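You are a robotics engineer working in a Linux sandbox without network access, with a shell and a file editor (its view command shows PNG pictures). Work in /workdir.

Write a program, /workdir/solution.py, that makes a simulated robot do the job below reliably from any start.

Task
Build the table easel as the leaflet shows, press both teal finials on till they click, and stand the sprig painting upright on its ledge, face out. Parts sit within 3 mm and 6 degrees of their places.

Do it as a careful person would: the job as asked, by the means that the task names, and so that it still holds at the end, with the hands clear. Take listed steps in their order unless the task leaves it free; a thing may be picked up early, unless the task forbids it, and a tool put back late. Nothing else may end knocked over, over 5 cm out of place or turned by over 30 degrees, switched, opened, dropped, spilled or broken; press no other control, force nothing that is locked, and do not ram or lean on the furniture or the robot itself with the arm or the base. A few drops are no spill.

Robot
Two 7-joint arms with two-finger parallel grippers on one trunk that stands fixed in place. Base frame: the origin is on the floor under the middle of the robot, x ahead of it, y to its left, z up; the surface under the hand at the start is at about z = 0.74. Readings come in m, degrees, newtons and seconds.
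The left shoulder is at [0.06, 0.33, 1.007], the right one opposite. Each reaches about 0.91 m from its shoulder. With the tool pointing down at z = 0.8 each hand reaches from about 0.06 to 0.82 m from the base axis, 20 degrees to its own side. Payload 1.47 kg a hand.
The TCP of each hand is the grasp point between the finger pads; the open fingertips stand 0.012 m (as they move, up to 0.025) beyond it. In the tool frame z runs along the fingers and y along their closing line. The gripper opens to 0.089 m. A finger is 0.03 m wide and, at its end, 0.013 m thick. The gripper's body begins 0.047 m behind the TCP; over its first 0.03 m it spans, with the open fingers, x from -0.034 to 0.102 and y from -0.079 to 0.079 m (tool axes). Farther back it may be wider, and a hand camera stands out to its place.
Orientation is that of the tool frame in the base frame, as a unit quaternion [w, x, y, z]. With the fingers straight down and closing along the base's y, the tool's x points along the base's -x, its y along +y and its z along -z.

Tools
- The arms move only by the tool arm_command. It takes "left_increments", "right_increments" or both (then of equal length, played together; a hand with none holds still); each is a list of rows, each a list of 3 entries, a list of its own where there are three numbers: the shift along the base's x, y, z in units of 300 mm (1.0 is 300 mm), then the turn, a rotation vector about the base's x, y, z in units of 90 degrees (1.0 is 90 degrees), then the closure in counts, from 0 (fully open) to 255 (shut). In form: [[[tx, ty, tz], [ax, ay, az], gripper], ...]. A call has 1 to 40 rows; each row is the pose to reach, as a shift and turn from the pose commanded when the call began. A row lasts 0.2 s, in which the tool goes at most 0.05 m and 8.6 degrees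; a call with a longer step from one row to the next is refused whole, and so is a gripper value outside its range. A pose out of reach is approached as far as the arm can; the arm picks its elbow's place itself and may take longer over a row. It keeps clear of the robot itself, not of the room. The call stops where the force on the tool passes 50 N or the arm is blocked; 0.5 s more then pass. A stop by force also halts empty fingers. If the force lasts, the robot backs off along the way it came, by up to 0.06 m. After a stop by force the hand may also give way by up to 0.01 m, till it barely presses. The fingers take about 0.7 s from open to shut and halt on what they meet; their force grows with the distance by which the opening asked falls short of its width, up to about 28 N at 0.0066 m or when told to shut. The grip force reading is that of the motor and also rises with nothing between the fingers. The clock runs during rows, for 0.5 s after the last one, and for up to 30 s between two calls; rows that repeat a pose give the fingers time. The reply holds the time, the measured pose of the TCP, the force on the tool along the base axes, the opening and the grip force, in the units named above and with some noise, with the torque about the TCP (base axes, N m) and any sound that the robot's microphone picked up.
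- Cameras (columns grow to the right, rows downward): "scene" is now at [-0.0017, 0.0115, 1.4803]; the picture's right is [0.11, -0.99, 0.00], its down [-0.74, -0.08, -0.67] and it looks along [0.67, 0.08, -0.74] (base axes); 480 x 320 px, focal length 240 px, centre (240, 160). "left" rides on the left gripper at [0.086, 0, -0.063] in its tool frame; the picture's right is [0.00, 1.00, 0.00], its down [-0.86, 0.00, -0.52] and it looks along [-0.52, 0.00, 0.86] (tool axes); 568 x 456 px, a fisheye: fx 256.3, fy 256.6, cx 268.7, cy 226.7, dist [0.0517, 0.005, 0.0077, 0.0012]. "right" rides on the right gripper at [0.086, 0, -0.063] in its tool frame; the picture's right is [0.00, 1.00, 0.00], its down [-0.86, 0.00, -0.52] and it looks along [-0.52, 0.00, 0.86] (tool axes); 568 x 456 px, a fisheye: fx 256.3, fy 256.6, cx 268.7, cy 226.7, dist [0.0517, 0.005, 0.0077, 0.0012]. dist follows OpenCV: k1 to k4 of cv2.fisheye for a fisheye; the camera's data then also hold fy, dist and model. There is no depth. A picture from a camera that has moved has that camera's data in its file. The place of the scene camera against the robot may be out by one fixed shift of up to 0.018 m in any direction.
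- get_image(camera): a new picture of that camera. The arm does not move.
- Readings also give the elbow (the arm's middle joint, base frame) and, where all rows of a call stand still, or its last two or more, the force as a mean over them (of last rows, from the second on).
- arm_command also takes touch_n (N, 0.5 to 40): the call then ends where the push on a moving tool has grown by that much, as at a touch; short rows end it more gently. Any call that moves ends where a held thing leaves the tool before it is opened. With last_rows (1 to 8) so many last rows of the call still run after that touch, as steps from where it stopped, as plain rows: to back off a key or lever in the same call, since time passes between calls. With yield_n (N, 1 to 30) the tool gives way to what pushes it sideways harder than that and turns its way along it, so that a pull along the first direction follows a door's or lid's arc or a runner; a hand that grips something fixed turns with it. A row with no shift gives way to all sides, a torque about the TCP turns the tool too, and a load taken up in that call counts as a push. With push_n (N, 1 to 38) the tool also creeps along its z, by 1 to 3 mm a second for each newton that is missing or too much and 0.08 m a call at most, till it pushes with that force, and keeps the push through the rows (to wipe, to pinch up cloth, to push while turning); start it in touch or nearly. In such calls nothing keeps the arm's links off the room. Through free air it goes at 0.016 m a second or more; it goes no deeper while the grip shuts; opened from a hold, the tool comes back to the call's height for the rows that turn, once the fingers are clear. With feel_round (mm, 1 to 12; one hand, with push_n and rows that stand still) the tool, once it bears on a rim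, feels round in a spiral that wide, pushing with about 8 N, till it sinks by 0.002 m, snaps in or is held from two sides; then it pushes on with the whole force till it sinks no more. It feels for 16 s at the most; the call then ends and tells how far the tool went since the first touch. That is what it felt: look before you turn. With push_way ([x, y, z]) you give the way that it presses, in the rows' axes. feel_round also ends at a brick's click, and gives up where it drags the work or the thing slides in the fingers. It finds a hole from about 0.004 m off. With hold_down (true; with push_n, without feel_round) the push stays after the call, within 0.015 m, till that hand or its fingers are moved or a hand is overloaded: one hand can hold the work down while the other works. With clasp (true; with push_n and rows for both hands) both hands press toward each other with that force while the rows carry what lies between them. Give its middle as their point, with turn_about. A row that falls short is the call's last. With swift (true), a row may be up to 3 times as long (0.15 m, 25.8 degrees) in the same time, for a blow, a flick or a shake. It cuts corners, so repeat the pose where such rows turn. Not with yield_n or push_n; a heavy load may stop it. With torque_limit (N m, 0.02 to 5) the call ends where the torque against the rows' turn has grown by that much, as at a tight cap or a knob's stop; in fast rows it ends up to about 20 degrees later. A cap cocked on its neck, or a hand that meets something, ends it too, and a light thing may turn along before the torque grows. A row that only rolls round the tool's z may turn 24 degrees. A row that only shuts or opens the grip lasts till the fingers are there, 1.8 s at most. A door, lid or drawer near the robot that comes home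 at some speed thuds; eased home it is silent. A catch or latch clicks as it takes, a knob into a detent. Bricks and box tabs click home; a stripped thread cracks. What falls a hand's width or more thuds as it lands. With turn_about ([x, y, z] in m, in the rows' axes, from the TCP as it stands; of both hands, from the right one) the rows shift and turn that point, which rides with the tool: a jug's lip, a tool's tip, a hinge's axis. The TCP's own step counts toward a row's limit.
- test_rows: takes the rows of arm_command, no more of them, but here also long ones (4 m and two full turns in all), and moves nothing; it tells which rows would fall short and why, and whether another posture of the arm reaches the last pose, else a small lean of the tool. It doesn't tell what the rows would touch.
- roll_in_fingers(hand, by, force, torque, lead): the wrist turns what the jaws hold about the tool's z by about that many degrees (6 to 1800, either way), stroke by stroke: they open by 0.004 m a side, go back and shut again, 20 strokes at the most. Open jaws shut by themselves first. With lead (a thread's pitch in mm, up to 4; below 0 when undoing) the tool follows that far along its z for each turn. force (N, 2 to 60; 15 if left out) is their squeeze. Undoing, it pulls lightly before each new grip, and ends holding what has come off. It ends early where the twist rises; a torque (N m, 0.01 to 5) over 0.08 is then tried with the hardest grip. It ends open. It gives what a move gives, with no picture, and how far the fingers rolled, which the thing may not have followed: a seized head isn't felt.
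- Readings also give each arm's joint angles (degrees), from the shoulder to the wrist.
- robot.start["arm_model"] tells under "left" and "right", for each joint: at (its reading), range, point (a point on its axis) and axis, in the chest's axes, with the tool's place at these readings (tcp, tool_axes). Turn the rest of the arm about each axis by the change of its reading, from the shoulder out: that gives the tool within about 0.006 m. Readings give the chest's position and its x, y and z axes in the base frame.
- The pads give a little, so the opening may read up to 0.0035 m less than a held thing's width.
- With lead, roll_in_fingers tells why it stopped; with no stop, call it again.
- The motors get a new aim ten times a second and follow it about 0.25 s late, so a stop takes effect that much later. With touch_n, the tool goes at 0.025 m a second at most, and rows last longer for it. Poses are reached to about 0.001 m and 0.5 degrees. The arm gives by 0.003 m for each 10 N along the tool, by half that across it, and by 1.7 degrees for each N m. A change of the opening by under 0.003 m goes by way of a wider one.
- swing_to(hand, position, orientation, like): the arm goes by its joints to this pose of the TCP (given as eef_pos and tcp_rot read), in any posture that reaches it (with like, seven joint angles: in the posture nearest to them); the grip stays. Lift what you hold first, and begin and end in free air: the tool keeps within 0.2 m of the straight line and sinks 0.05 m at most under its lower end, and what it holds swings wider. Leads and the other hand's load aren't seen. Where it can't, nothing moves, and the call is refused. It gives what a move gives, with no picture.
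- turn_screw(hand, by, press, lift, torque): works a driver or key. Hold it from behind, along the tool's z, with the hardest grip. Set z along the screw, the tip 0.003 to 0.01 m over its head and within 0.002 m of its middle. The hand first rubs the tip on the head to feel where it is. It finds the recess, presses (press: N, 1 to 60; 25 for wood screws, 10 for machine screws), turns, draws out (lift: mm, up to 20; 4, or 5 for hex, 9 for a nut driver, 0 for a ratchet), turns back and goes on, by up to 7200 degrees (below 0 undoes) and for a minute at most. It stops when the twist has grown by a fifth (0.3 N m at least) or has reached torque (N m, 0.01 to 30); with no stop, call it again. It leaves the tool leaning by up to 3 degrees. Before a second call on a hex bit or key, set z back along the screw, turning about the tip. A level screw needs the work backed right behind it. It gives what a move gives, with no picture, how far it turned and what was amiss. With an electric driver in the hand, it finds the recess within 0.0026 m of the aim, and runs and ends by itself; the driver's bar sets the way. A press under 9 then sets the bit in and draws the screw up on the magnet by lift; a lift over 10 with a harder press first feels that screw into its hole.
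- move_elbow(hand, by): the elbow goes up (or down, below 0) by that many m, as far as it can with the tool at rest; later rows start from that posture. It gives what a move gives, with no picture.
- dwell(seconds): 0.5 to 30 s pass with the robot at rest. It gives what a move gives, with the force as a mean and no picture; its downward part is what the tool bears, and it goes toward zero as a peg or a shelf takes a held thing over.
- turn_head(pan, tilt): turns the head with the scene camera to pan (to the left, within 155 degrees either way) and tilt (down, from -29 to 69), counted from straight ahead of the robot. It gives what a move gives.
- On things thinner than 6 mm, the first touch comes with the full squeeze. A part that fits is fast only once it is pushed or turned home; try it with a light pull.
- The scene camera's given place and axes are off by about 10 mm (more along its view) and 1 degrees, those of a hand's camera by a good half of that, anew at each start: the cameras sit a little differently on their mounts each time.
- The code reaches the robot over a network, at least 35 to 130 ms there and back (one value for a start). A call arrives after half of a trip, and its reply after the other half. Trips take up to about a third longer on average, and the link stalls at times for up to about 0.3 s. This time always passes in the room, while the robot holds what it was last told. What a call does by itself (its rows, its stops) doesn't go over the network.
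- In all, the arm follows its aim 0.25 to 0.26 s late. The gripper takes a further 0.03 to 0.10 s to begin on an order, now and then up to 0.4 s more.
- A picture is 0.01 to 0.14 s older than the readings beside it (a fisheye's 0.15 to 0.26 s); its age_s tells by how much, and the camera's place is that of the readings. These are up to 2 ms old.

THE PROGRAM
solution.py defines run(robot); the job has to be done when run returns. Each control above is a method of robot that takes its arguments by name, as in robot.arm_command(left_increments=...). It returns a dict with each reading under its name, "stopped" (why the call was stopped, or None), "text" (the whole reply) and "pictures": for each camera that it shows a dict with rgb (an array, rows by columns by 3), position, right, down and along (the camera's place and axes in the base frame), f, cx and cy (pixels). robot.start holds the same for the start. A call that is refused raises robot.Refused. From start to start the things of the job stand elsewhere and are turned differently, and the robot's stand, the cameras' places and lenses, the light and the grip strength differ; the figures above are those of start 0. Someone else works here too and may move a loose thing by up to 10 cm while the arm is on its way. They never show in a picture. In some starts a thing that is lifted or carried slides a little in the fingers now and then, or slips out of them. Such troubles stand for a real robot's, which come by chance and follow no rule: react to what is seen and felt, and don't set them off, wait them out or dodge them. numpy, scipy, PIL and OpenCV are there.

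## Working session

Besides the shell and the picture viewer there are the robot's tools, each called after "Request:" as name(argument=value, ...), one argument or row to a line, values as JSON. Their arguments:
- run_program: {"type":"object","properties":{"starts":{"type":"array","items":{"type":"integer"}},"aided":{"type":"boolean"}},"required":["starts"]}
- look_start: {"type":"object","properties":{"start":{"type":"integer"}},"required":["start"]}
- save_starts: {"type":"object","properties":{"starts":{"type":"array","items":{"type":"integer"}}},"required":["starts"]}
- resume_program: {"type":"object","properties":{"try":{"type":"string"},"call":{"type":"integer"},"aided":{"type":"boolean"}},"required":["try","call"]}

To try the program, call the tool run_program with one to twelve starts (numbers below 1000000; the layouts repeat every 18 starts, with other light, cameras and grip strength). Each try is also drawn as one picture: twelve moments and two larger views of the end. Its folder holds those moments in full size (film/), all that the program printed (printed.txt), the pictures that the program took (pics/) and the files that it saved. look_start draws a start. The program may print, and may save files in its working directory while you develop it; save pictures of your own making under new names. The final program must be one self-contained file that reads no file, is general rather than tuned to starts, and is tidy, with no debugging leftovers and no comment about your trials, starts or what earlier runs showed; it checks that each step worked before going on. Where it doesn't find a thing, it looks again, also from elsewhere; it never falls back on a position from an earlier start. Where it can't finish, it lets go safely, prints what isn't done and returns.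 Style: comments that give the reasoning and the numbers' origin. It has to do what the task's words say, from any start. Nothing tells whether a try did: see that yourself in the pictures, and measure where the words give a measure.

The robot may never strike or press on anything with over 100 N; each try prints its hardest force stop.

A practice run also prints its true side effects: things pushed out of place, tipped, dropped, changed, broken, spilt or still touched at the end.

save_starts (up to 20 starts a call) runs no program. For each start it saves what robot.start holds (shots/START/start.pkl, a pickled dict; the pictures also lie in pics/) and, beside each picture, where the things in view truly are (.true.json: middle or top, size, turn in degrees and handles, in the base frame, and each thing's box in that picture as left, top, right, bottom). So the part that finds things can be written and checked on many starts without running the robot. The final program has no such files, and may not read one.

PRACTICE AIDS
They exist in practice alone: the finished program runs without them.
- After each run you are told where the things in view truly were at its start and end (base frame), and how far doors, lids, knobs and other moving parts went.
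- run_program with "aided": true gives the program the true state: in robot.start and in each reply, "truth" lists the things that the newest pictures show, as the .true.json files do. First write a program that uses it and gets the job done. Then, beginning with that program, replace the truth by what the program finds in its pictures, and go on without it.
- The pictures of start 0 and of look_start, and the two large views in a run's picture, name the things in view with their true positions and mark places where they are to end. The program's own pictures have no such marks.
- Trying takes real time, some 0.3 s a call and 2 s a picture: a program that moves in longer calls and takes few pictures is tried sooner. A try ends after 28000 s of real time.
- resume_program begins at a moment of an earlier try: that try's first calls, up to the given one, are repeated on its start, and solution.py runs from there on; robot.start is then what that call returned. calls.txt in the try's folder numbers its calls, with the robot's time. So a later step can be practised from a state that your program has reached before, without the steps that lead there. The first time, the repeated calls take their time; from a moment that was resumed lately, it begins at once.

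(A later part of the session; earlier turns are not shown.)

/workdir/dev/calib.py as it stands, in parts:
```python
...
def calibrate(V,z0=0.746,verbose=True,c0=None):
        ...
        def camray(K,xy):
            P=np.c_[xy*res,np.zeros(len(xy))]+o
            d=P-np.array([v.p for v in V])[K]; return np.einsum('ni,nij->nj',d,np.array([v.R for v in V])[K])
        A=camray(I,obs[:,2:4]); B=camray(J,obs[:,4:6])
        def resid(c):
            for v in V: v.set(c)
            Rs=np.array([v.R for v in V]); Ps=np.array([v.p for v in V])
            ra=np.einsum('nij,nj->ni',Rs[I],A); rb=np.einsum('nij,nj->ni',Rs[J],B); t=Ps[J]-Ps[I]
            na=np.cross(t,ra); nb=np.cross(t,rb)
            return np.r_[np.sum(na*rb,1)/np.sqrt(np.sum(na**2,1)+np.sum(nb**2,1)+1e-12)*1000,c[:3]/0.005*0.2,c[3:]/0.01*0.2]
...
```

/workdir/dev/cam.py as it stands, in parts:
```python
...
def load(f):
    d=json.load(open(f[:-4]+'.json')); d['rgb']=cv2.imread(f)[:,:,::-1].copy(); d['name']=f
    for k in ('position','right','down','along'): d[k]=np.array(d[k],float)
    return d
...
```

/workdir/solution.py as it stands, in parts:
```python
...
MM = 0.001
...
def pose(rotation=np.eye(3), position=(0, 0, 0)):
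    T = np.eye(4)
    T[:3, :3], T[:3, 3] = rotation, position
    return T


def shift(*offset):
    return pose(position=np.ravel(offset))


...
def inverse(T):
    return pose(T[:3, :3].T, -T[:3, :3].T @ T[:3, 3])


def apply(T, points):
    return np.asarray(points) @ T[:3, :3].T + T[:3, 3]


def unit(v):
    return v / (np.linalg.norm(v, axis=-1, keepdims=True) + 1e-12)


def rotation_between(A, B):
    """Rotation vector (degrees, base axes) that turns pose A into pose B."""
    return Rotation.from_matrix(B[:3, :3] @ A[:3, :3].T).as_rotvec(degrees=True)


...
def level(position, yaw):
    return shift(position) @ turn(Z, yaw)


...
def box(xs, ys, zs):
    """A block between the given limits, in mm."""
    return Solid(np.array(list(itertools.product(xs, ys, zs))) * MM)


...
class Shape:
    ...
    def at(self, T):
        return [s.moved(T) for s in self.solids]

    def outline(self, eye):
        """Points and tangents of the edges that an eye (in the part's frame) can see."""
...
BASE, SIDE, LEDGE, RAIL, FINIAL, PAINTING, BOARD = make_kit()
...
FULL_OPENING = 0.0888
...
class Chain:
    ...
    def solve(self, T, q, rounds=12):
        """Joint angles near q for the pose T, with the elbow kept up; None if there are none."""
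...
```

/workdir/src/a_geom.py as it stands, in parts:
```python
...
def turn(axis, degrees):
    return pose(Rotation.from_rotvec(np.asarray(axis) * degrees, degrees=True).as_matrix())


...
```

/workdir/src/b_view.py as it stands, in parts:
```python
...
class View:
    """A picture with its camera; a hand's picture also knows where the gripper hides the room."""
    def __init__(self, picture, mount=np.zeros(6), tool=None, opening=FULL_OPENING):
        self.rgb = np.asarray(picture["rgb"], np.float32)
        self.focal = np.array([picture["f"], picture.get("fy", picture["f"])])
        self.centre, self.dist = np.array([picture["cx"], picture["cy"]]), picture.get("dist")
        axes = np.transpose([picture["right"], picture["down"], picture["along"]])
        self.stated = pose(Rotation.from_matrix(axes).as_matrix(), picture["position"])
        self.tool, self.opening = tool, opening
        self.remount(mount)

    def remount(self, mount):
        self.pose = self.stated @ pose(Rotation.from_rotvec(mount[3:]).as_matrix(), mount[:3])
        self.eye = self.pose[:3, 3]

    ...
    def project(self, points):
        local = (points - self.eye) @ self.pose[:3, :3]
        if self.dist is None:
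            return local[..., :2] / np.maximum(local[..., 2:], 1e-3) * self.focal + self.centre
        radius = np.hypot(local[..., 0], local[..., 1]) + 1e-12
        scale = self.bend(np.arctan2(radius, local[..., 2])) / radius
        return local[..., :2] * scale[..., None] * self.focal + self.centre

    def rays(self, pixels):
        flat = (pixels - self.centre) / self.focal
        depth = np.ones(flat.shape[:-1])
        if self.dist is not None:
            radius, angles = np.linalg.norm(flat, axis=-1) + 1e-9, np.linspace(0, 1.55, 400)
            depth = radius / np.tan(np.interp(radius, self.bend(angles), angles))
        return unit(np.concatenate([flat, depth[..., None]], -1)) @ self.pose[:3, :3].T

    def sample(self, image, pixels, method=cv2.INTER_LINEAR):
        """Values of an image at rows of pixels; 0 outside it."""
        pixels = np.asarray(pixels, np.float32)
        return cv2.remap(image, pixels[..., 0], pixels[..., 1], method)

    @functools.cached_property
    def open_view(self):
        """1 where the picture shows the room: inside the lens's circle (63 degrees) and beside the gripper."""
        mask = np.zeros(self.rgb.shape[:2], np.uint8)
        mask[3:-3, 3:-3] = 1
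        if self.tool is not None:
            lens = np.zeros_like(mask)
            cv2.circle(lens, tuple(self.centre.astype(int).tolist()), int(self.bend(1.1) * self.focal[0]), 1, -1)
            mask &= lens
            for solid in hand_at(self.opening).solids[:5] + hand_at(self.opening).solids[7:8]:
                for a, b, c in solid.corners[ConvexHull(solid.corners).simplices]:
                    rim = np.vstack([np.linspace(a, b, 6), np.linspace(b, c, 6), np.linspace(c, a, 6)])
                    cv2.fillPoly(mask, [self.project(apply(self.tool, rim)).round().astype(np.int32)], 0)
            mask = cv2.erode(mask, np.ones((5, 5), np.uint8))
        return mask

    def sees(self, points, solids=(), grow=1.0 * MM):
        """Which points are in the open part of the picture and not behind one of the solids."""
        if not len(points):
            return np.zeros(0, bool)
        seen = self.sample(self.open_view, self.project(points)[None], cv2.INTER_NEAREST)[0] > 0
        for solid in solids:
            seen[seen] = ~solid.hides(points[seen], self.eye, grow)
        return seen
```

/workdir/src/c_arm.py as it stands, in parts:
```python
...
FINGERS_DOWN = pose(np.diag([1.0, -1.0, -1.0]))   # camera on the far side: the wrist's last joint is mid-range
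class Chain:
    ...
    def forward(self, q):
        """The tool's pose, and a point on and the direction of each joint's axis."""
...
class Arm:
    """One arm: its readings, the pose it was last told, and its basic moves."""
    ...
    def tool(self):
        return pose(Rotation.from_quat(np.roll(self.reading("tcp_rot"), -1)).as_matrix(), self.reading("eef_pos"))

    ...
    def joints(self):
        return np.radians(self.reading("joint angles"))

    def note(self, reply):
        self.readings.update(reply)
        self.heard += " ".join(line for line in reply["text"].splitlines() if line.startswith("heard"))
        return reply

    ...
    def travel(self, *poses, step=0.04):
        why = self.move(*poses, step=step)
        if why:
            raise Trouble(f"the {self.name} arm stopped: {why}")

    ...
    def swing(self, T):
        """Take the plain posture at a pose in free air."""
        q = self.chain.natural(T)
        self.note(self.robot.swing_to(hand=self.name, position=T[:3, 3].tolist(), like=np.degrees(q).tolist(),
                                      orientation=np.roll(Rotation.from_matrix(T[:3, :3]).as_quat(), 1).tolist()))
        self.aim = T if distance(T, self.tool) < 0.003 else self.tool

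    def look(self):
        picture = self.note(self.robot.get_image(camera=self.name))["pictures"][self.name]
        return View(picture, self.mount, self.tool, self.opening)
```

View /workdir/pics/a.png

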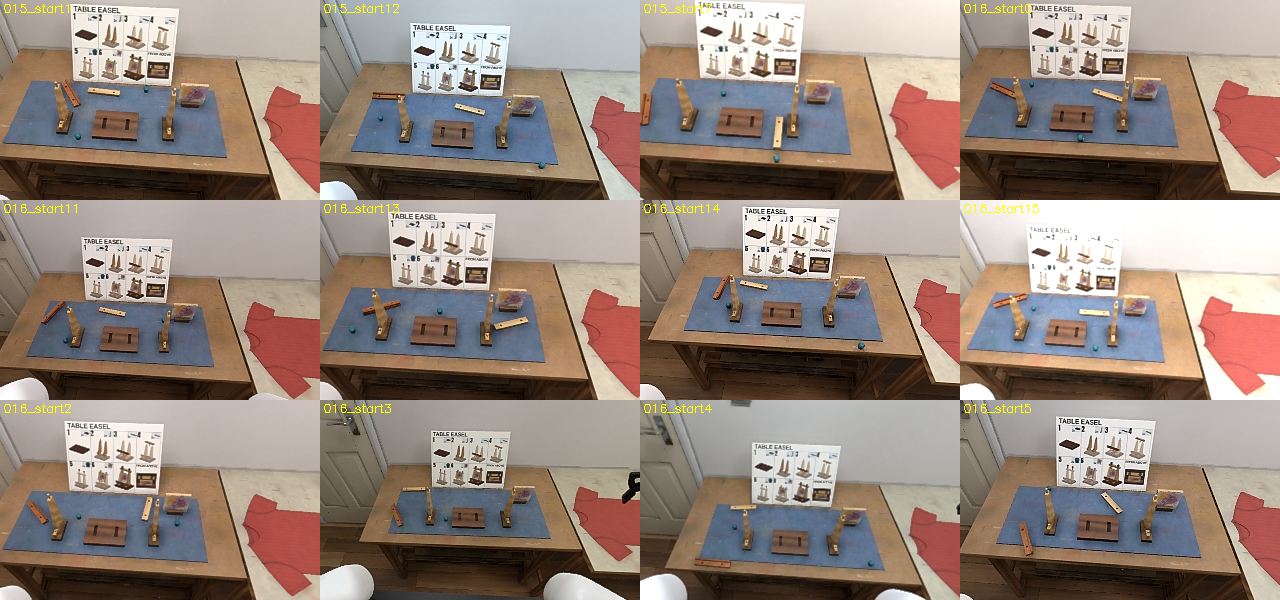

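View /workdir/pics/b.png

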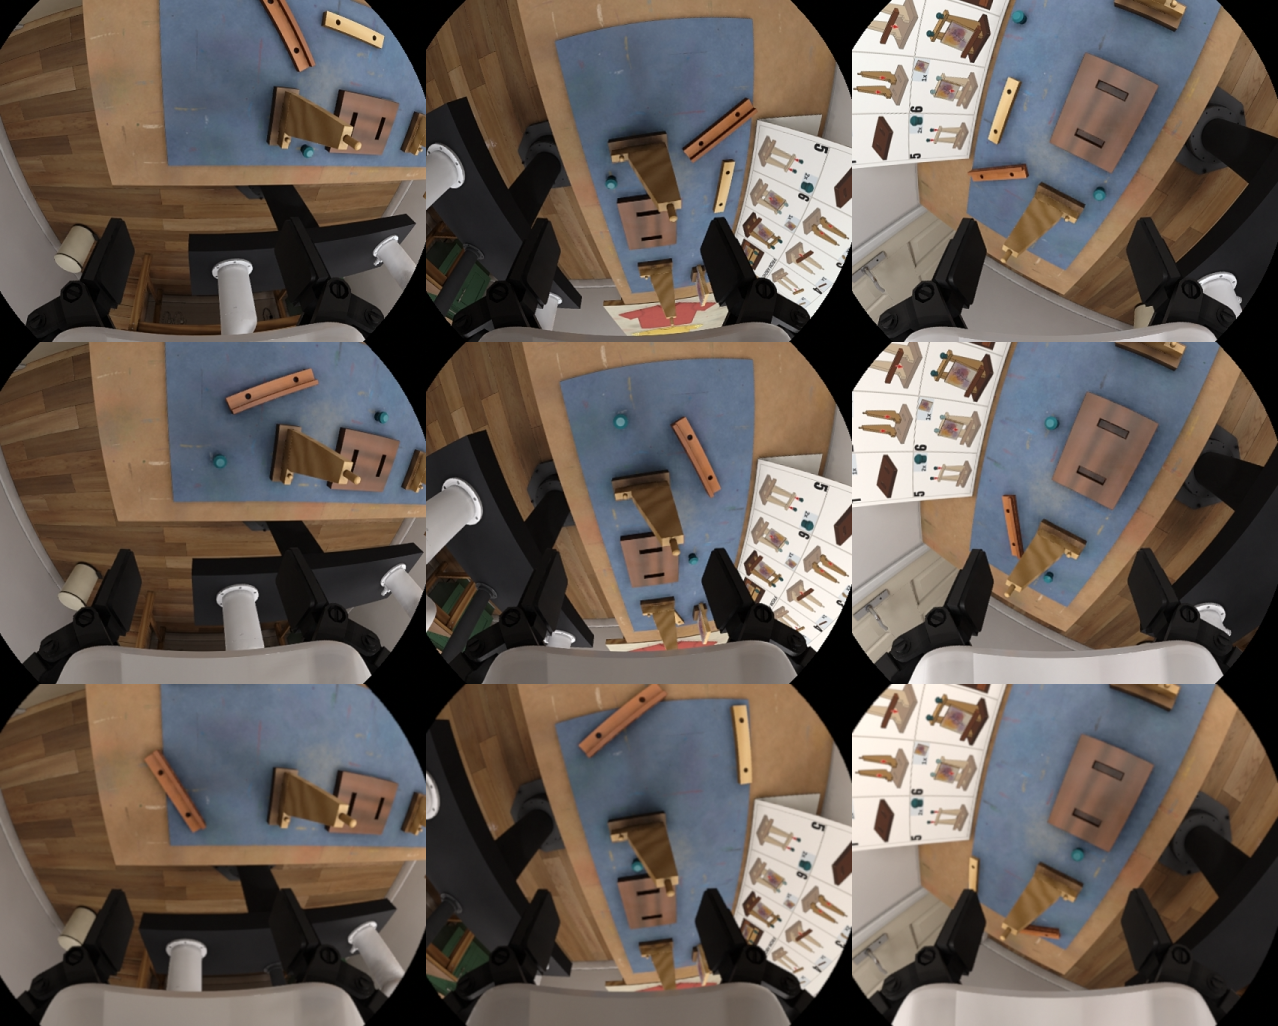

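```bash
cd /workdir; python3 - <<'E'
s=open('src/b_view.py').read()
s=s.rstrip('\n')+'''

    @functools.cached_property
    def smooth(self):
        return cv2.GaussianBlur(self.rgb, (0, 0), 0.6)

    @functools.cached_property
    def edges(self):
        return edge_maps(self.smooth)

    def edges_near(self, reach):
        """The edge maps, widened so that an edge still counts from about reach pixels away."""
        reach = int(np.clip(round(reach), 0, 9))
        if reach not in self.widened:
            self.widened[reach] = widen(self.edges, reach)
        return self.widened[reach]


BINS = 12          # directions that an edge map tells apart
FAINT = 0.022      # slope (share of the local brightness a pixel) that counts half; wood grain stays under it


def firmness(slope):
    return slope ** 2 / (slope ** 2 + FAINT ** 2)


def edge_maps(image):
    """For each direction of the normal, how firmly (0 to 255) each pixel lies on such an edge."""
    light = cv2.GaussianBlur(image.mean(2), (0, 0), 3) + 25
    gx, gy = (cv2.Sobel(image, -1, dx, 1 - dx, scale=1 / 8) for dx in (1, 0))
    cosine, sine = (gx * gx - gy * gy).mean(2), 2 * (gx * gy).mean(2)
    power = np.hypot(cosine, sine) + 1e-9
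    firm = 255 * firmness(np.sqrt(power) / light)
    return np.array([firm * np.maximum((cosine * float(np.cos(a)) + sine * float(np.sin(a))) / power, 0) ** 4
                     for a in np.arange(BINS) * 2 * np.pi / BINS], np.uint8)


def widen(maps, reach):
    if not reach:
        return maps
    disc = cv2.getStructuringElement(cv2.MORPH_ELLIPSE, (2 * ((reach + 1) // 2) + 1,) * 2)
    return np.array([cv2.GaussianBlur(cv2.dilate(m, disc), (0, 0), 0.6 * reach) for m in maps])


def direction_bin(dx, dy):
    """The edge map that belongs to an edge which runs along (dx, dy)."""
    return np.rint(np.arctan2(dx, -dy) * BINS / np.pi).astype(int) % BINS


'''
s=s.replace("self.tool, self.opening = tool, opening\n","self.tool, self.opening, self.widened = tool, opening, {}\n")
open('src/b_view.py','w').write(s)
E
cat > src/d_see.py <<'E'
# ---------------------------------------------------------------- calibration

def ground_grid(low, high, step):
    """Points (rows along y, columns along x) of a level patch, at z = 0."""
    xs, ys = np.meshgrid(np.arange(low[0], high[0], step), np.arange(low[1], high[1], step))
    return np.stack([xs, ys, 0 * xs], -1)


def match_patches(views, grid, reach):
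    """Pairs of views and the points of a level grid at which both show the same bit of texture."""
    half, flats, masks, pairs = 10, [], [], []
    for view in views:
        pixels = view.project(grid)
        flat = np.log(np.maximum(view.sample(view.rgb.mean(2), pixels, cv2.INTER_CUBIC), 0) + 12)
        mask = view.sample(view.open_view, pixels, cv2.INTER_NEAREST)
        mask[np.linalg.norm(grid - view.eye, axis=2) > 0.45] = 0   # too coarse from farther away
        flats.append(cv2.GaussianBlur(flat, (0, 0), 0.9) - cv2.GaussianBlur(flat, (0, 0), 5))
        masks.append(cv2.erode(mask, np.ones((2 * half + 5,) * 2, np.uint8)))
    wide = half + reach
    for i, flat in enumerate(flats):
        corners = cv2.goodFeaturesToTrack(flat, 250, 0.002, 14, mask=masks[i], blockSize=9)
        for (x, y), j in itertools.product([] if corners is None else corners[:, 0].astype(int), range(len(views))):
            if j == i or not masks[j][y, x] or min(x, y, flat.shape[1] - 1 - x, flat.shape[0] - 1 - y) < wide:
                continue
            likeness = cv2.matchTemplate(flats[j][y - wide:y + wide + 1, x - wide:x + wide + 1],
                                         flat[y - half:y + half + 1, x - half:x + half + 1], cv2.TM_CCOEFF_NORMED)
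            _, best, _, (a, b) = cv2.minMaxLoc(likeness)
            if best < 0.8 or min(a, b) == 0 or max(a, b) == 2 * reach:
                continue
            n = likeness[b - 1:b + 2, a - 1:a + 2].astype(float)
            cross = (n[0, 2] + n[2, 0] - n[0, 0] - n[2, 2]) / 4
            sharpness = np.array([[2 * best - n[1, 0] - n[1, 2], cross], [cross, 2 * best - n[0, 1] - n[2, 1]]])
            if np.linalg.eigvalsh(sharpness)[0] > 0.02:   # a spot, not a line
                peak = np.linalg.solve(sharpness, [n[1, 2] - n[1, 0], n[2, 1] - n[0, 1]]) / 2 + (a - reach, b - reach)
                pairs.append((i, j, *grid[y, x], *(grid[y, x] + np.r_[peak, 0] * (grid[0, 1, 0] - grid[0, 0, 0]))))
    pairs = np.reshape(pairs, (-1, 8))
    return pairs[:, 0].astype(int), pairs[:, 1].astype(int), pairs[:, 2:5], pairs[:, 5:]


def calibrate(views, height):
    """A hand camera's true mount: the one with which sight lines to the same spots meet best.

    Also returns the share of lines that then meet within 0.5 mm, as a check.
    """
    eyes = np.array([view.eye for view in views])
    grid = ground_grid(eyes.min(0) - 0.2, eyes.max(0) + 0.2, MM) + height * Z
    mount = np.zeros(6)

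    def cameras():
        return np.array([view.pose[:3, :3] for view in views]), np.array([view.eye for view in views])

    def misses(mount):
        for view in views:
            view.remount(mount)
        axes, eyes = cameras()
        a, b = np.einsum("nij,nj->ni", axes[first], sight_a), np.einsum("nij,nj->ni", axes[second], sight_b)
        across_a, across_b = np.cross(eyes[second] - eyes[first], a), np.cross(eyes[second] - eyes[first], b)
        miss = (across_a * b).sum(1) / np.sqrt((across_a ** 2 + across_b ** 2).sum(1) + 1e-12)
        return np.r_[miss / MM, mount * np.repeat([40, 20], 3)]   # a weak pull toward the stated mount

    for reach, scales in ((24, (1.5, 0.5)), (5, (0.2,)), (4, (0.2,))):
        first, second, spot_a, spot_b = match_patches(views, grid, reach)
        axes, eyes = cameras()
        sight_a = np.einsum("ni,nij->nj", spot_a - eyes[first], axes[first])
        sight_b = np.einsum("ni,nij->nj", spot_b - eyes[second], axes[second])
        for scale in scales:
            mount = least_squares(misses, mount, loss="cauchy", f_scale=scale, x_scale=MM).x
        met = np.abs(misses(mount)[:-6]) < 0.5
    return mount, met.sum() / max(len(met), 100)


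# ---------------------------------------------------------------- fitting a part to pictures

def moves(steps, frame):
    """Rigid motions from rows of (shift, rotation vector in degrees), given in a frame's axes about its origin."""
    T = np.tile(np.eye(4), (len(steps), 1, 1))
    T[:, :3, :3], T[:, :3, 3] = Rotation.from_rotvec(steps[:, 3:], degrees=True).as_matrix(), steps[:, :3]
    return frame @ T @ inverse(frame)


def visible_edges(shape, T, views, others):
    """For each view that shows some of the part: the view and the edge points and tangents (part's frame)."""
    found = []
    for view in views:
        points, tangents = shape.outline(apply(inverse(T), view.eye))
        sight = unit(apply(T, points) - view.eye)
        seen = view.sees(apply(T, points), others) & (np.abs((tangents @ T[:3, :3].T * sight).sum(1)) < 0.95)
        if seen.sum() >= 8:
            found.append((view, points[seen], tangents[seen]))
    return found


def rate(poses, edges, reach):
    """How well each of many poses lays the edges on edges of the pictures (0 to 1), give or take reach."""
    total, count = np.zeros(len(poses)), 0
    thin = max(1, sum(len(points) for _, points, _ in edges) // 160)
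    for view, points, tangents in edges:
        places = points[::thin] @ poses[:, :3, :3].transpose(0, 2, 1) + poses[:, None, :3, 3]
        pixels = view.project(places)
        way = view.project(places + MM * tangents[::thin] @ poses[:, :3, :3].transpose(0, 2, 1)) - pixels
        maps = view.edges_near(reach * view.focal[0] / np.linalg.norm(places[0].mean(0) - view.eye))
        u, v = (np.clip(np.rint(pixels[..., k]).astype(int), 0, maps.shape[2 - k] - 1) for k in (0, 1))
        total += (maps[direction_bin(way[..., 0], way[..., 1]), v, u] * view.open_view[v, u]).sum(1)
        count += u.shape[1]
    return total / (255 * max(count, 1))


def nearest_edges(view, places, tangents, reach):
    """For points of a model edge: their normals in the picture, and the way to and firmness of the edge there."""
    pixels = view.project(places)
    way = unit(view.project(places + MM * tangents) - pixels)
    normals = way[:, ::-1] * (1, -1)
    offsets = np.arange(-2.5 * reach - 1.5, 2.5 * reach + 1.51, 0.5)
    lines = pixels[:, None] + offsets[:, None] * normals[:, None]
    strips = np.array([view.sample(view.smooth, lines + k * way[:, None], cv2.INTER_CUBIC) for k in (-1.2, 0, 1.2)])
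    profile = strips.mean(0)
    slope = np.sqrt(((profile[:, 2:] - profile[:, :-2]) ** 2).mean(2))
    lengthwise = np.sqrt(((strips[2] - strips[0]) ** 2).mean(2))[:, 2:-2] / 2.4
    left, middle, right = slope[:, :-2], slope[:, 1:-1], slope[:, 2:]
    firm = firmness(np.maximum(middle - lengthwise, 0) / (profile.mean((1, 2))[:, None] + 25))
    firm *= (middle >= left) & (middle > right)
    offset = offsets[2:-2] + 0.25 * (right - left) / np.maximum(2 * middle - left - right, 1e-6)
    pick = np.arange(len(places)), (firm * np.sqrt(middle) * np.exp(-0.5 * (offset / reach) ** 2)).argmax(1)
    return normals, np.clip(offset[pick], -3 * reach, 3 * reach), firm[pick]


class Fit:
    """A part's pose, the share of its visible edges that the pictures bear out, and how many points that was."""

    def __init__(self, T, support=0.0, count=0):
        self.pose, self.support, self.count = T, support, count


def refine(shape, T, views, others, guess, spread, frame):
    """Slide the part's edges onto the nearest ones in the pictures, held near the guess by its spread."""
    for reach in (2.0, 2.0, 1.2, 1.2, 0.8, 0.8):
        if reach > 1.5:
            edges = visible_edges(shape, T, views, others)
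        if not edges:
            return Fit(T)
        change = inverse(frame) @ T @ inverse(guess) @ frame
        rows, wanted = [np.diag(1 / spread)], [-np.r_[change[:3, 3], rotation_between(np.eye(4), change)] / spread]
        borne = []
        for view, points, tangents in edges:
            places = apply(T, points)
            normals, offset, firm = nearest_edges(view, places, tangents @ T[:3, :3].T, reach)
            nudged = [apply(M, places) for M in moves(np.diag(np.repeat([0.1 * MM, 0.1], 3)), frame)]
            slopes = ((view.project(np.array(nudged)) - view.project(places)) * normals).sum(2).T
            # Errors of neighbouring points go together, so each counts as if it were 1.2 pixels unsure.
            weight = np.sqrt(firm) / (1 + (offset / reach) ** 2) / 1.2
            rows.append(slopes / np.repeat([0.1 * MM, 0.1], 3) * weight[:, None])
            wanted.append(offset * weight)
            borne.append(firm * np.exp(-0.5 * (offset / 0.8) ** 2))
        T = moves(np.linalg.lstsq(np.vstack(rows), np.concatenate(wanted), rcond=None)[0][None], frame)[0] @ T
    borne = np.concatenate(borne)
    return Fit(T, borne.mean(), len(borne))


def locate(shape, guess, views, others, spread, frame=None):
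    """The pose near a guess that fits the pictures best.

    spread is how unsure the guess is: shifts in mm, then turns, in the axes and about the origin of frame
    (left out: the base's axes, the part's middle). A cloud of poses is narrowed down round by round.
    """
    frame = shift(apply(guess, shape.middle)) if frame is None else frame
    spread = np.asarray(spread, float) * np.repeat([MM, 1], 3)
    edges = visible_edges(shape, guess, views, others)
    if not edges:
        return Fit(guess)
    arm = apply(inverse(frame) @ guess, shape.corners)
    effect = np.r_[1, 1, 1, [np.radians(np.linalg.norm(np.cross(axis, arm), axis=1).mean()) for axis in np.eye(3)]]
    wide = spread * effect > 0.8 * MM
    random, steps, scatter = np.random.default_rng(0), np.zeros((1, 6)), spread * wide
    while (scatter * effect).max() > 0.8 * MM:
        steps = np.vstack([steps, steps[random.integers(len(steps), size=900)] + random.normal(size=(900, 6)) * scatter])
        reach = (scatter * effect).max() * 0.3
        merit = rate(moves(steps, frame) @ guess, edges, reach) - 0.006 * ((steps / spread) ** 2).sum(1)
        kept = []
        for index in np.argsort(-merit)[:150]:   # the best, but not all from one peak
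            if all(np.linalg.norm((steps[index] - steps[k]) * effect) > 2 * reach for k in kept) and len(kept) < 8:
                kept.append(index)
        steps, scatter = steps[kept], np.minimum(scatter, 1.3 * reach / effect)
    fits = [refine(shape, T, views, others, guess, spread, frame) for T in moves(steps[:3], frame) @ guess]
    return max(fits, key=lambda fit: fit.support)


E
cat > dev/build.sh <<'E'
#!/bin/bash
cd /workdir; cat src/*.py "$@" > solution.py
E
chmod +x dev/build.sh
cat > dev/data.py <<'E'
import sys,pickle,glob,time,os
sys.path.insert(0,'/workdir')
import numpy as np
np.set_printoptions(precision=2,suppress=True,linewidth=170)
src=''.join(open(f).read() for f in sorted(glob.glob('/workdir/src/*.py')))
open('/tmp/lib_sol.py','w').write(src); sys.path.insert(0,'/tmp')
from lib_sol import *
LOGS=sorted(glob.glob('/workdir/runs/01[56]*/log.pkl'))
def views(f,cam,tag=None,mount=np.zeros(6)):
    return [View(e['pic'],mount,e['tool'],e['opening'] or FULL_OPENING) for e in pickle.load(open(f,'rb')) if e['cam']==cam and tag in (None,e['tag'])]
def truth(f):
    out={}
    for e in pickle.load(open(f,'rb')):
        for t in e['truth'] or []:
            out[(t['name'],round(t['centre'][0],2),round(t['centre'][1],2))]=t
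    return list(out.values())
def true_poses(f):
    out=[]
    for t in truth(f):
        c=np.array(t['centre']); n=t['name']
        sh={'easel side':SIDE,'easel ledge':LEDGE,'easel top rail':RAIL,'sprig painting':PAINTING,'teal finial':FINIAL,'easel base':BASE}.get(n)
        if n=='blue project board': out.append((BOARD,shift(c[0],c[1],0.746)))
        if sh: out.append((sh,level(c,t['yaw']+90)@shift(-sh.middle)))
    return out
def draw(view,items,scale=3,box=None,gamma=0.75):
    im=(255*(np.clip(view.rgb,0,255)/255)**gamma).astype(np.uint8)
    im=cv2.resize(im,None,fx=scale,fy=scale,interpolation=cv2.INTER_CUBIC); allp=[]
    for sh,T in items:
        for v,p,t in visible_edges(sh,T,[view],[s for o,P in items if P is not T for s in o.at(P)]):
            uv=(view.project(apply(T,p))+0.5)*scale-0.5; allp.append(uv)
            for u in uv: cv2.circle(im,tuple(int(x) for x in np.rint(u*16)),12,(0,255,0),-1,cv2.LINE_AA,4)
    if box=='auto' and allp:
        a=allp[0]; l=np.maximum(a.min(0)-15*scale,0).astype(int); h=(a.max(0)+15*scale).astype(int); im=im[l[1]:h[1],l[0]:h[0]]
    elif box is not None and box!='auto': im=im[box[1]*scale:box[3]*scale,box[0]*scale:box[2]*scale]
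    return im
def sheet(f,ims,width=1500):
    rows=[[]]
    for im in ims:
        if sum(i.shape[1]+4 for i in rows[-1])+im.shape[1]>width and rows[-1]: rows.append([])
        rows[-1].append(im)
    R=[]
    for r in rows:
        h=max(i.shape[0] for i in r); R.append(np.hstack([np.pad(i,((0,h-i.shape[0]+4),(0,4),(0,0))) for i in r]))
    w=max(r.shape[1] for r in R)
    cv2.imwrite(f,np.vstack([np.pad(r,((0,0),(0,w-r.shape[1]),(0,0))) for r in R])[:,:,::-1])
E
cat > dev/t_cal.py <<'E'
from data import *
out={}
for f in LOGS:
    for cam in ('left','right'):
        t=time.time(); m,q=calibrate(views(f,cam,'high'),0.746); t=time.time()-t
        m2,q2=calibrate(views(f,cam),0.746)
        out[f,cam]=m
        print(f.split('/')[-2],cam,m[:3]*1000,np.degrees(m[3:]),round(q,2),round(t,1),'| all',(m2-m)[:3]*1000,np.degrees((m2-m)[3:]),round(q2,2),flush=True)
pickle.dump(out,open('/workdir/dev/mounts.pkl','wb'))
E
cd dev; time python3 t_cal.py
```

```text
015_start1 left [-2.93 -5.    4.4 ] [0.43 0.52 0.03] 0.8 8.5 | all [-0.12  1.73 -0.95] [ 0.13  0.01 -0.02] 0.73
015_start1 right [ 2.62 -2.62 -3.91] [-0.36 -0.23  0.5 ] 0.88 7.5 | all [ 0.1   1.06 -0.93] [ 0.   -0.01 -0.02] 0.81
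015_start12 left [ 4.95  3.38 16.86] [-0.29  0.19 -0.02] 0.91 7.1 | all [0.05 0.21 0.1 ] [ 0.05 -0.01 -0.  ] 0.86
015_start12 right [-2.89  1.82 -2.49] [ 0.21  0.05 -0.28] 0.81 6.4 | all [-0.2  -0.17 -0.66] [-0.16  0.04  0.01] 0.78
015_start7 left [-0.95 -1.13  8.7 ] [-0.34 -0.14 -0.26] 0.8 6.0 | all [-1.31 -0.52  1.31] [ 0.08  0.21 -0.03] 0.91
015_start7 right [0.8  5.28 0.6 ] [-0.66 -0.58  0.3 ] 0.93 6.9 | all [-0.27  0.34 -0.39] [ 0.02  0.05 -0.03] 0.85
016_start0 left [-2.22  5.25  8.2 ] [-0.23 -0.15 -0.14] 0.84 5.8 | all [-1.21  0.91  0.38] [0.14 0.19 0.04] 0.76
016_start0 right [-0.01 -2.68 -5.7 ] [-0.09 -0.19  0.28] 0.75 5.8 | all [-0.4  -0.31  0.27] [-0.03  0.06 -0.01] 0.87
016_start11 left [ -0.6    2.67 -15.72] [-0.33 -0.16 -0.37] 0.74 5.6 | all [-1.65  0.56  0.26] [0.1  0.23 0.1 ] 0.82
016_start11 right [ 6.27 -4.95  7.72] [ 0.2  -0.42  0.01] 0.89 8.0 | all [-0.82 -0.99  0.53] [-0.09  0.11  0.04] 0.85
016_start13 left [-3.81  1.45 -4.28] [-0.14 -0.11  0.01] 0.84 6.2 | all [-1.16  0.97 -0.5 ] [0.06 0.15 0.08] 0.83
016_start13 right [-2.1   2.58  0.55] [-0.48 -0.05 -0.52] 0.89 5.4 | all [ 0.38  2.84 -0.6 ] [ 0.3  -0.02 -0.03] 0.81
016_start14 left [-0.95  0.71 -6.01] [-0.   -0.22 -0.15] 0.88 5.6 | all [-0.29  1.1  -0.5 ] [ 0.06  0.07 -0.02] 0.85
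016_start14 right [-0.2   2.64  4.2 ] [-0.54 -0.04 -0.43] 0.87 6.0 | all [ 0.18 -0.01 -0.21] [-0.02 -0.02 -0.02] 0.7
016_start15 left [ 4.1  -1.83  0.72] [ 0.16  1.04 -0.5 ] 0.61 5.0 | all [-0.08 -2.93  0.21] [-0.44  0.01 -0.07] 0.84
016_start15 right [ 3.32 -6.69  2.18] [0.2  0.21 0.16] 0.82 5.7 | all [ 0.85 -0.52 -1.14] [-0.23 -0.11 -0.13] 0.78
016_start2 left [2.01 0.58 6.09] [-0.12  0.18 -0.11] 0.91 4.7 | all [-1.02  0.83  0.68] [0.19 0.13 0.07] 0.78
016_start2 right [ 1.8   3.69 -0.21] [0.39 0.27 0.16] 0.85 5.2 | all [-0.32 -1.08  0.58] [-0.07  0.05  0.02] 0.83
016_start3 left [ 1.91  3.42 -4.16] [ 0.01 -0.2   0.28] 0.71 5.7 | all [-1.6   0.56 -0.61] [-0.01  0.23  0.15] 0.86
016_start3 right [ 3.28  5.42 -5.63] [-0.41  0.    0.08] 0.89 7.5 | all [-0.57 -0.4   0.25] [-0.03  0.07  0.07] 0.83
016_start4 left [-2.29  3.22  5.28] [ 0.25 -0.2   0.71] 0.91 4.8 | all [-1.19 -0.78  1.09] [0.   0.18 0.04] 0.83
016_start4 right [ 1.46  4.22 -7.47] [ 0.38 -0.32  0.47] 0.93 5.5 | all [-0.14  0.55 -0.17] [0.04 0.02 0.01] 0.78
016_start5 left [1.14 4.37 3.09] [-0.17  0.15 -0.08] 0.82 5.0 | all [-0.7   0.17 -0.67] [-0.03  0.08  0.07] 0.75
016_start5 right [ 3.35 -2.67 -2.45] [-0.43 -0.01 -0.53] 0.93 4.6 | all [-0.19  1.66 -0.48] [ 0.14  0.03 -0.  ] 0.78
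016_start6 left [ 1.23 -1.1   2.13] [0.15 0.09 0.64] 0.88 6.6 | all [-0.22 -0.97  0.33] [-0.1   0.02  0.02] 0.84
016_start6 right [ 2.08 -2.54  5.92] [-0.35 -0.23 -0.17] 0.75 5.5 | all [-0.47  0.48 -0.87] [-0.    0.08 -0.01] 0.68
016_start9 left [ -3.55   0.64 -14.21] [-0.46  0.12 -0.22] 0.51 5.5 | all [-1.73 -0.56  0.73] [-0.04  0.23  0.11] 0.84
016_start9 right [0.47 2.65 3.74] [-0.12  0.23  0.12] 0.93 5.7 | all [-0.58  0.47 -0.08] [0.05 0.08 0.04] 0.85
real	8m18.656s
user	7m53.950s
sys	0m24.107s
```

```bash
cd /workdir; cat > dev/z_t1.py <<'E'
def run(robot):
    import pickle
    np.set_printoptions(precision=2,suppress=True,linewidth=170)
    readings=dict(robot.start)
    arms=[Arm(robot,readings,n) for n in ('left','right')]
    for a in arms:
        up=a.aim.copy(); up[2,3]=1.1; up[0,3]=min(up[0,3],0.4)
        roll=-np.degrees(a.joints[6])*np.sign(a.chain.forward(a.joints)[2][6][2])
        a.travel(up,up@turn(Z,-roll/2),up@turn(Z,-roll)); a.travel(a.rest); a.swing(a.rest)
    a=arms[0]; s=1; bx,by=0.542,0.0
    def P(x,y,z,yaw,tx=0,ty=0): return level((bx+x,by+s*y,z),0)@turn(X,s*tx)@turn(Y,ty)@turn(Z,s*yaw)@FINGERS_DOWN
    def flow(u,v):
        g=[cv2.cvtColor(w.rgb.astype(np.uint8),cv2.COLOR_RGB2GRAY) for w in (u,v)]
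        p=cv2.goodFeaturesToTrack(g[0],200,0.02,8,mask=cv2.erode(u.open_view,np.ones((25,25),np.uint8)))
        q,_,_=cv2.calcOpticalFlowPyrLK(g[0],g[1],p,None)
        return np.median((q-p)[:,0],0), np.median(np.linalg.norm((q-p)[:,0],axis=1)).round(2)
    for T in (P(-0.07,0.33,1.0,0),P(-0.07,0.24,1.0,80),P(-0.1,0.26,1.0,-80,15),P(-0.1,0.14,1.0,-140,0,-5),P(-0.08,0.04,1.0,-70,0,-20),P(-0.06,0,1.0,0),P(-0.06,0,0.86,0)):
        a.travel(T); T0=a.tool; c0=readings['clock']
        v1=a.look(); c1=readings['clock']; age=readings['pictures']['left']['age_s']
        a.note(robot.dwell(seconds=0.5)); v2=a.look()
        a.note(robot.dwell(seconds=2)); v3=a.look()
        print('dt',round(c1-c0,2),age,'tool',[( (v3.tool[:3,3]-t[:3,3])*1000,rotation_between(t,v3.tool)) for t in (T0,v1.tool,v2.tool)])
        print('   flow',flow(v1,v3),flow(v2,v3),'cam in tool',(inverse(v3.tool)@v3.stated)[:3,3]*1000, v3.focal,v3.centre,v3.dist)
E
dev/build.sh dev/z_t1.py
```

```text
(no output)
```

Request:
run_program(
  starts=[9],
  aided=true,
)

```text
start 9: the program ran to its end; ended at 68 s after 48 calls; force stops 0; side effects: none; picture: runs/017_start9/film.png
truly, at the start (base frame, m): easel side middle [0.482, 0.19, 0.841], turned -90.0 degrees; easel side middle [0.482, -0.19, 0.841], turned -90.0 degrees; easel ledge middle [0.481, 0.373, 0.756], turned -117.0 degrees; easel top rail middle [0.668, -0.033, 0.752], turned 107.0 degrees; sprig painting middle [0.617, -0.28, 0.801], turned -90.0 degrees; teal finial middle [0.353, 0.07, 0.751], turned -127.0 degrees; teal finial middle [0.613, -0.158, 0.757], turned 126.0 degrees; red t-shirt middle [0.512, -0.75, 0.742]; easel base middle [0.482, 0.0, 0.755], turned -90.0 degrees; blue project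 board middle [0.542, 0.0, 0.754], turned -90.0 degrees
truly, at the end (base frame, m): easel side middle [0.482, 0.19, 0.841], turned -90.0 degrees; easel side middle [0.482, -0.19, 0.841], turned -90.0 degrees; easel ledge middle [0.481, 0.373, 0.756], turned -117.0 degrees; easel top rail middle [0.668, -0.033, 0.752], turned 107.0 degrees; sprig painting middle [0.617, -0.28, 0.801], turned -90.0 degrees; teal finial middle [0.353, 0.07, 0.751], turned -127.0 degrees; teal finial middle [0.613, -0.158, 0.757], turned 126.0 degrees; easel base middle [0.482, 0.0, 0.755], turned -90.0 degrees; blue project board middle [0.542, 0.0, 0.754], turned -90.0 degrees; table easel leaflet middle [0.812, 0.0, 0.873], turned -90.0 degrees
])), (array([0., 0., 0.]), array([0., 0., 0.]))]
   flow (array([-0.2 ,  0.09], dtype=float32), np.float32(0.29)) (array([ 0.01, -0.  ], dtype=float32), np.float32(0.16)) cam in tool [ 86.58  -0.85 -62.87] [256.3 256.6] [268.7 226.7] [0.05 0.01 0.01 0.  ]
dt 0.0 0.239 tool [(array([0. , 0.1, 0. ]), array([0., 0., 0.])), (array([0. , 0.1, 0. ]), array([0., 0., 0.])), (array([0., 0., 0.]), array([0., 0., 0.]))]
   flow (array([ 0.09, -0.17], dtype=float32), np.float32(0.51)) (array([-0.04, -0.05], dtype=float32), np.float32(0.22)) cam in tool [ 87.07   0.5  -62.91] [256.3 256.6] [268.7 226.7] [0.05 0.01 0.01 0.  ]
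dt 0.0 0.233 tool [(array([ 0.1, -0.1, -0.1]), array([0., 0., 0.])), (array([ 0.1, -0.1, -0.1]), array([0., 0., 0.])), (array([0., 0., 0.]), array([0., 0., 0.]))]
   flow (array([-0.23,  0.25], dtype=float32), np.float32(0.52)) (array([-0.01, -0.01], dtype=float32), np.float32(0.1)) cam in tool [ 85.51  -0.91 -62.59] [256.3 256.6] [268.7 226.7] [0.05 0.01 0.01 0.  ]
dt 0.0 0.233 tool [(array([-0.1,  0.1,  0. ]), array([ 0.08, -0.22,  0.  ])), (array([-0.1,  0.1,  0. ]), array([ 0.08, -0.22,  0.  ])), (array([0., 0., 0.]), array([0., 0., 0.]))]
   flow (array([-0.13, -0.13], dtype=float32), np.float32(0.23)) (array([ 0.  , -0.04], dtype=float32), np.float32(0.17)) cam in tool [ 85.21   0.14 -63.29] [256.3 256.6] [268.7 226.7] [0.05 0.01 0.01 0.  ]
dt 0.0 0.223 tool [(array([0.1, 0. , 0. ]), array([0., 0., 0.])), (array([0.1, 0. , 0. ]), array([0., 0., 0.])), (array([0., 0., 0.]), array([0., 0., 0.]))]
   flow (array([0.05, 0.33], dtype=float32), np.float32(0.44)) (array([0.15, 0.03], dtype=float32), np.float32(0.46)) cam in tool [ 85.33  -0.39 -62.77] [256.3 256.6] [268.7 226.7] [0.05 0.01 0.01 0.  ]
dt 0.0 0.224 tool [(array([0. , 0. , 0.2]), array([-0.  , -0.  , -0.11])), (array([0. , 0. , 0.2]), array([-0.  , -0.  , -0.11])), (array([0., 0., 0.]), array([0., 0., 0.]))]
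   flow (array([-0.13,  0.03], dtype=float32), np.float32(0.77)) (array([-0.12, -0.05], dtype=float32), np.float32(0.82)) cam in tool [ 86.55  -0.9  -62.75] [256.3 256.6] [268.7 226.7] [0.05 0.01 0.01 0.  ]
dt 0.0 0.227 tool [(array([ 0.1, -0.2,  0.5]), array([-0.11,  0.  ,  0.  ])), (array([ 0.1, -0.2,  0.5]), array([-0.11,  0.  ,  0.  ])), (array([0., 0., 0.]), array([0., 0., 0.]))]
   flow (array([-0.24,  0.26], dtype=float32), np.float32(0.43)) (array([-0., -0.], dtype=float32), np.float32(0.02)) cam in tool [ 86.8  -0.8 -62.8] [256.3 256.6] [268.7 226.7] [0.05 0.01 0.01 0.  ]
```

```bash
cd /workdir/dev; cat > t3.py <<'E'
from data import *
for f in LOGS[:6]:
    for cam in ('left','right'):
        V=views(f,cam)
        R=np.array([v.tool[:3,:3] for v in V]); d=np.array([v.stated[:3,3]-v.tool[:3,3] for v in V])
        A=np.concatenate([R,np.tile(np.eye(3),(len(V),1,1))],2).reshape(-1,6)
        x=np.linalg.lstsq(A,d.ravel(),rcond=None)[0]; r=(A@x-d.ravel())*1000
        rel=[inverse(v.tool)@v.stated for v in V]
        rot=np.array([V[i].tool[:3,:3]@rotation_between(rel[0],rel[i]) for i in range(len(V))])
        print(f.split('/')[-2],cam,'c',x[:3]*1000,'b',x[3:]*1000,'res',np.abs(r).max().round(2),'rot',np.abs(rot).max(0))
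import json
fs=sorted(glob.glob('../runs/017_start9/pics/*_left.png'))[1:]
def ld(f):
    d=json.load(open(f[:-4]+'.json')); d['rgb']=cv2.imread(f)[:,:,::-1]; return View(d,tool=np.eye(4))
for k in range(0,len(fs),3):
    V=[ld(f) for f in fs[k:k+3]]
    for u,v in ((V[0],V[2]),(V[1],V[2])):
        g=[cv2.cvtColor(w.rgb.astype(np.uint8),cv2.COLOR_RGB2GRAY) for w in (u,v)]
        m=np.zeros_like(g[0]); m[20:270,90:450]=1
        p=cv2.goodFeaturesToTrack(g[0],100,0.03,8,mask=m); q,_,_=cv2.calcOpticalFlowPyrLK(g[0],g[1],p,None)
        p=p[:,0].astype(float);q=q[:,0].astype(float)
        a=u.rays(p)@u.pose[:3,:3]; b=u.rays(q)@u.pose[:3,:3]
        r,_=Rotation.align_vectors(b,a); res=np.linalg.norm(r.apply(a)-b,axis=1)*256
        print(k,'rot',r.as_rotvec(degrees=True),'res px',np.median(res).round(2),'raw',np.median(np.linalg.norm(p-q,axis=1)).round(2),'gain',(g[0].mean()/g[1].mean()).round(3),'stated',rotation_between(u.stated,v.stated)@u.pose[:3,:3],(u.eye-v.eye)*1000)
E
python3 t3.py; cat ../runs/017_start9/pics/011_left.json 2>/dev/null | head -c 900
```

```text
015_start1 left c [ 86.15  -0.05 -62.72] b [ 1.04 -0.93  0.04] res 0.45 rot [0.24 0.19 0.11]
015_start1 right c [ 86.18  -0.1  -62.81] b [-0.99  0.33  0.3 ] res 0.41 rot [0.2  0.2  0.07]
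015_start12 left c [ 86.34  -0.06 -63.33] b [-0.3   0.96 -0.5 ] res 0.29 rot [0.16 0.09 0.09]
015_start12 right c [ 86.27   0.02 -63.28] b [ 0.41 -0.67 -0.07] res 0.26 rot [0.1  0.1  0.16]
015_start7 left c [ 86.18   0.21 -63.59] b [ 1.11 -0.66 -0.79] res 0.4 rot [0.06 0.11 0.07]
015_start7 right c [ 86.18   0.11 -62.91] b [-0.85  0.31  0.31] res 0.48 rot [0.13 0.16 0.08]
016_start0 left c [ 86.28  -0.02 -62.62] b [ 0.15 -1.04  0.27] res 0.34 rot [0.22 0.27 0.17]
016_start0 right c [ 86.17   0.05 -63.15] b [-0.41  0.81  0.06] res 0.36 rot [0.25 0.29 0.12]
016_start11 left c [ 85.38   0.02 -61.74] b [ 0.87 -0.68 -0.48] res 0.4 rot [0.13 0.12 0.05]
016_start11 right c [ 86.22  -0.09 -62.97] b [-0.9   0.4   0.24] res 0.43 rot [0.19 0.12 0.17]
016_start13 left c [ 86.23   0.17 -63.46] b [-0.82  0.85 -0.49] res 0.37 rot [0.16 0.08 0.08]
016_start13 right c [ 86.18   0.01 -62.89] b [ 0.87 -0.36  0.22] res 0.49 rot [0.12 0.11 0.14]
0 rot [-0.01 -0.04  0.04] res px 0.08 raw 0.19 gain 0.991 stated [-0.    0.01 -0.  ] [0.1 0.1 0.1]
0 rot [ 0.01 -0.02  0.02] res px 0.18 raw 0.17 gain 1.045 stated [0. 0. 0.] [0. 0. 0.]
3 rot [ 0.23  0.27 -0.76] res px 1.81 raw 0.5 gain 0.886 stated [-0.   -0.01  0.04] [-0.1 -0.1  0. ]
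3 rot [ 0.04  0.03 -0.13] res px 0.38 raw 0.28 gain 0.925 stated [0. 0. 0.] [-0.1  0.   0. ]
6 rot [-0.1   0.08 -0.01] res px 0.69 raw 0.42 gain 1.064 stated [ 0.01  0.04 -0.03] [-0.1  0.   0.1]
6 rot [ 0.   -0.01 -0.  ] res px 0.1 raw 0.11 gain 1.018 stated [0. 0. 0.] [0. 0. 0.]
9 rot [-0.02 -0.03  0.07] res px 0.07 raw 0.19 gain 1.021 stated [-0.01  0.01 -0.03] [0.1 0.  0. ]
9 rot [ 0.01  0.02 -0.02] res px 0.16 raw 0.17 gain 0.943 stated [-0.  0. -0.] [0. 0. 0.]
12 rot [-0.03  0.04 -0.11] res px 0.18 raw 0.42 gain 0.937 stated [ 0.01 -0.02  0.03] [ 0.   0.1 -0.2]
12 rot [-0.    0.03 -0.01] res px 0.4 raw 0.44 gain 0.863 stated [ 0. -0. -0.] [ 0.   0.  -0.1]
15 rot [ 0.1  -0.5   1.38] res px 3.74 raw 0.78 gain 0.897 stated [ 0.03 -0.03  0.04] [ 0.1  0.  -0.1]
15 rot [ 0.51 -0.72  4.65] res px 11.35 raw 0.83 gain 0.844 stated [-0. -0. -0.] [0. 0. 0.]
18 rot [-0.08 -0.01  0.03] res px 0.36 raw 0.43 gain 1.016 stated [0.02 0.   0.01] [ 0.   0.1 -0.3]
18 rot [ 0. -0. -0.] res px 0.03 raw 0.04 gain 0.999 stated [0. 0. 0.] [0.  0.  0.1]
{"position": [0.5606, 0.3292, 1.0646], "right": [0.0013, -1.0, -0.0011], "down": [-0.8553, -0.0017, 0.518], "along": [-0.518, 0.0002, -0.8553], "f": 256.3, "cx": 268.7, "cy": 226.7, "fy": 256.6, "dist": [0.0517, 0.005, 0.0077, 0.0012], "model": "fisheye", "age_s": 0.23}
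```

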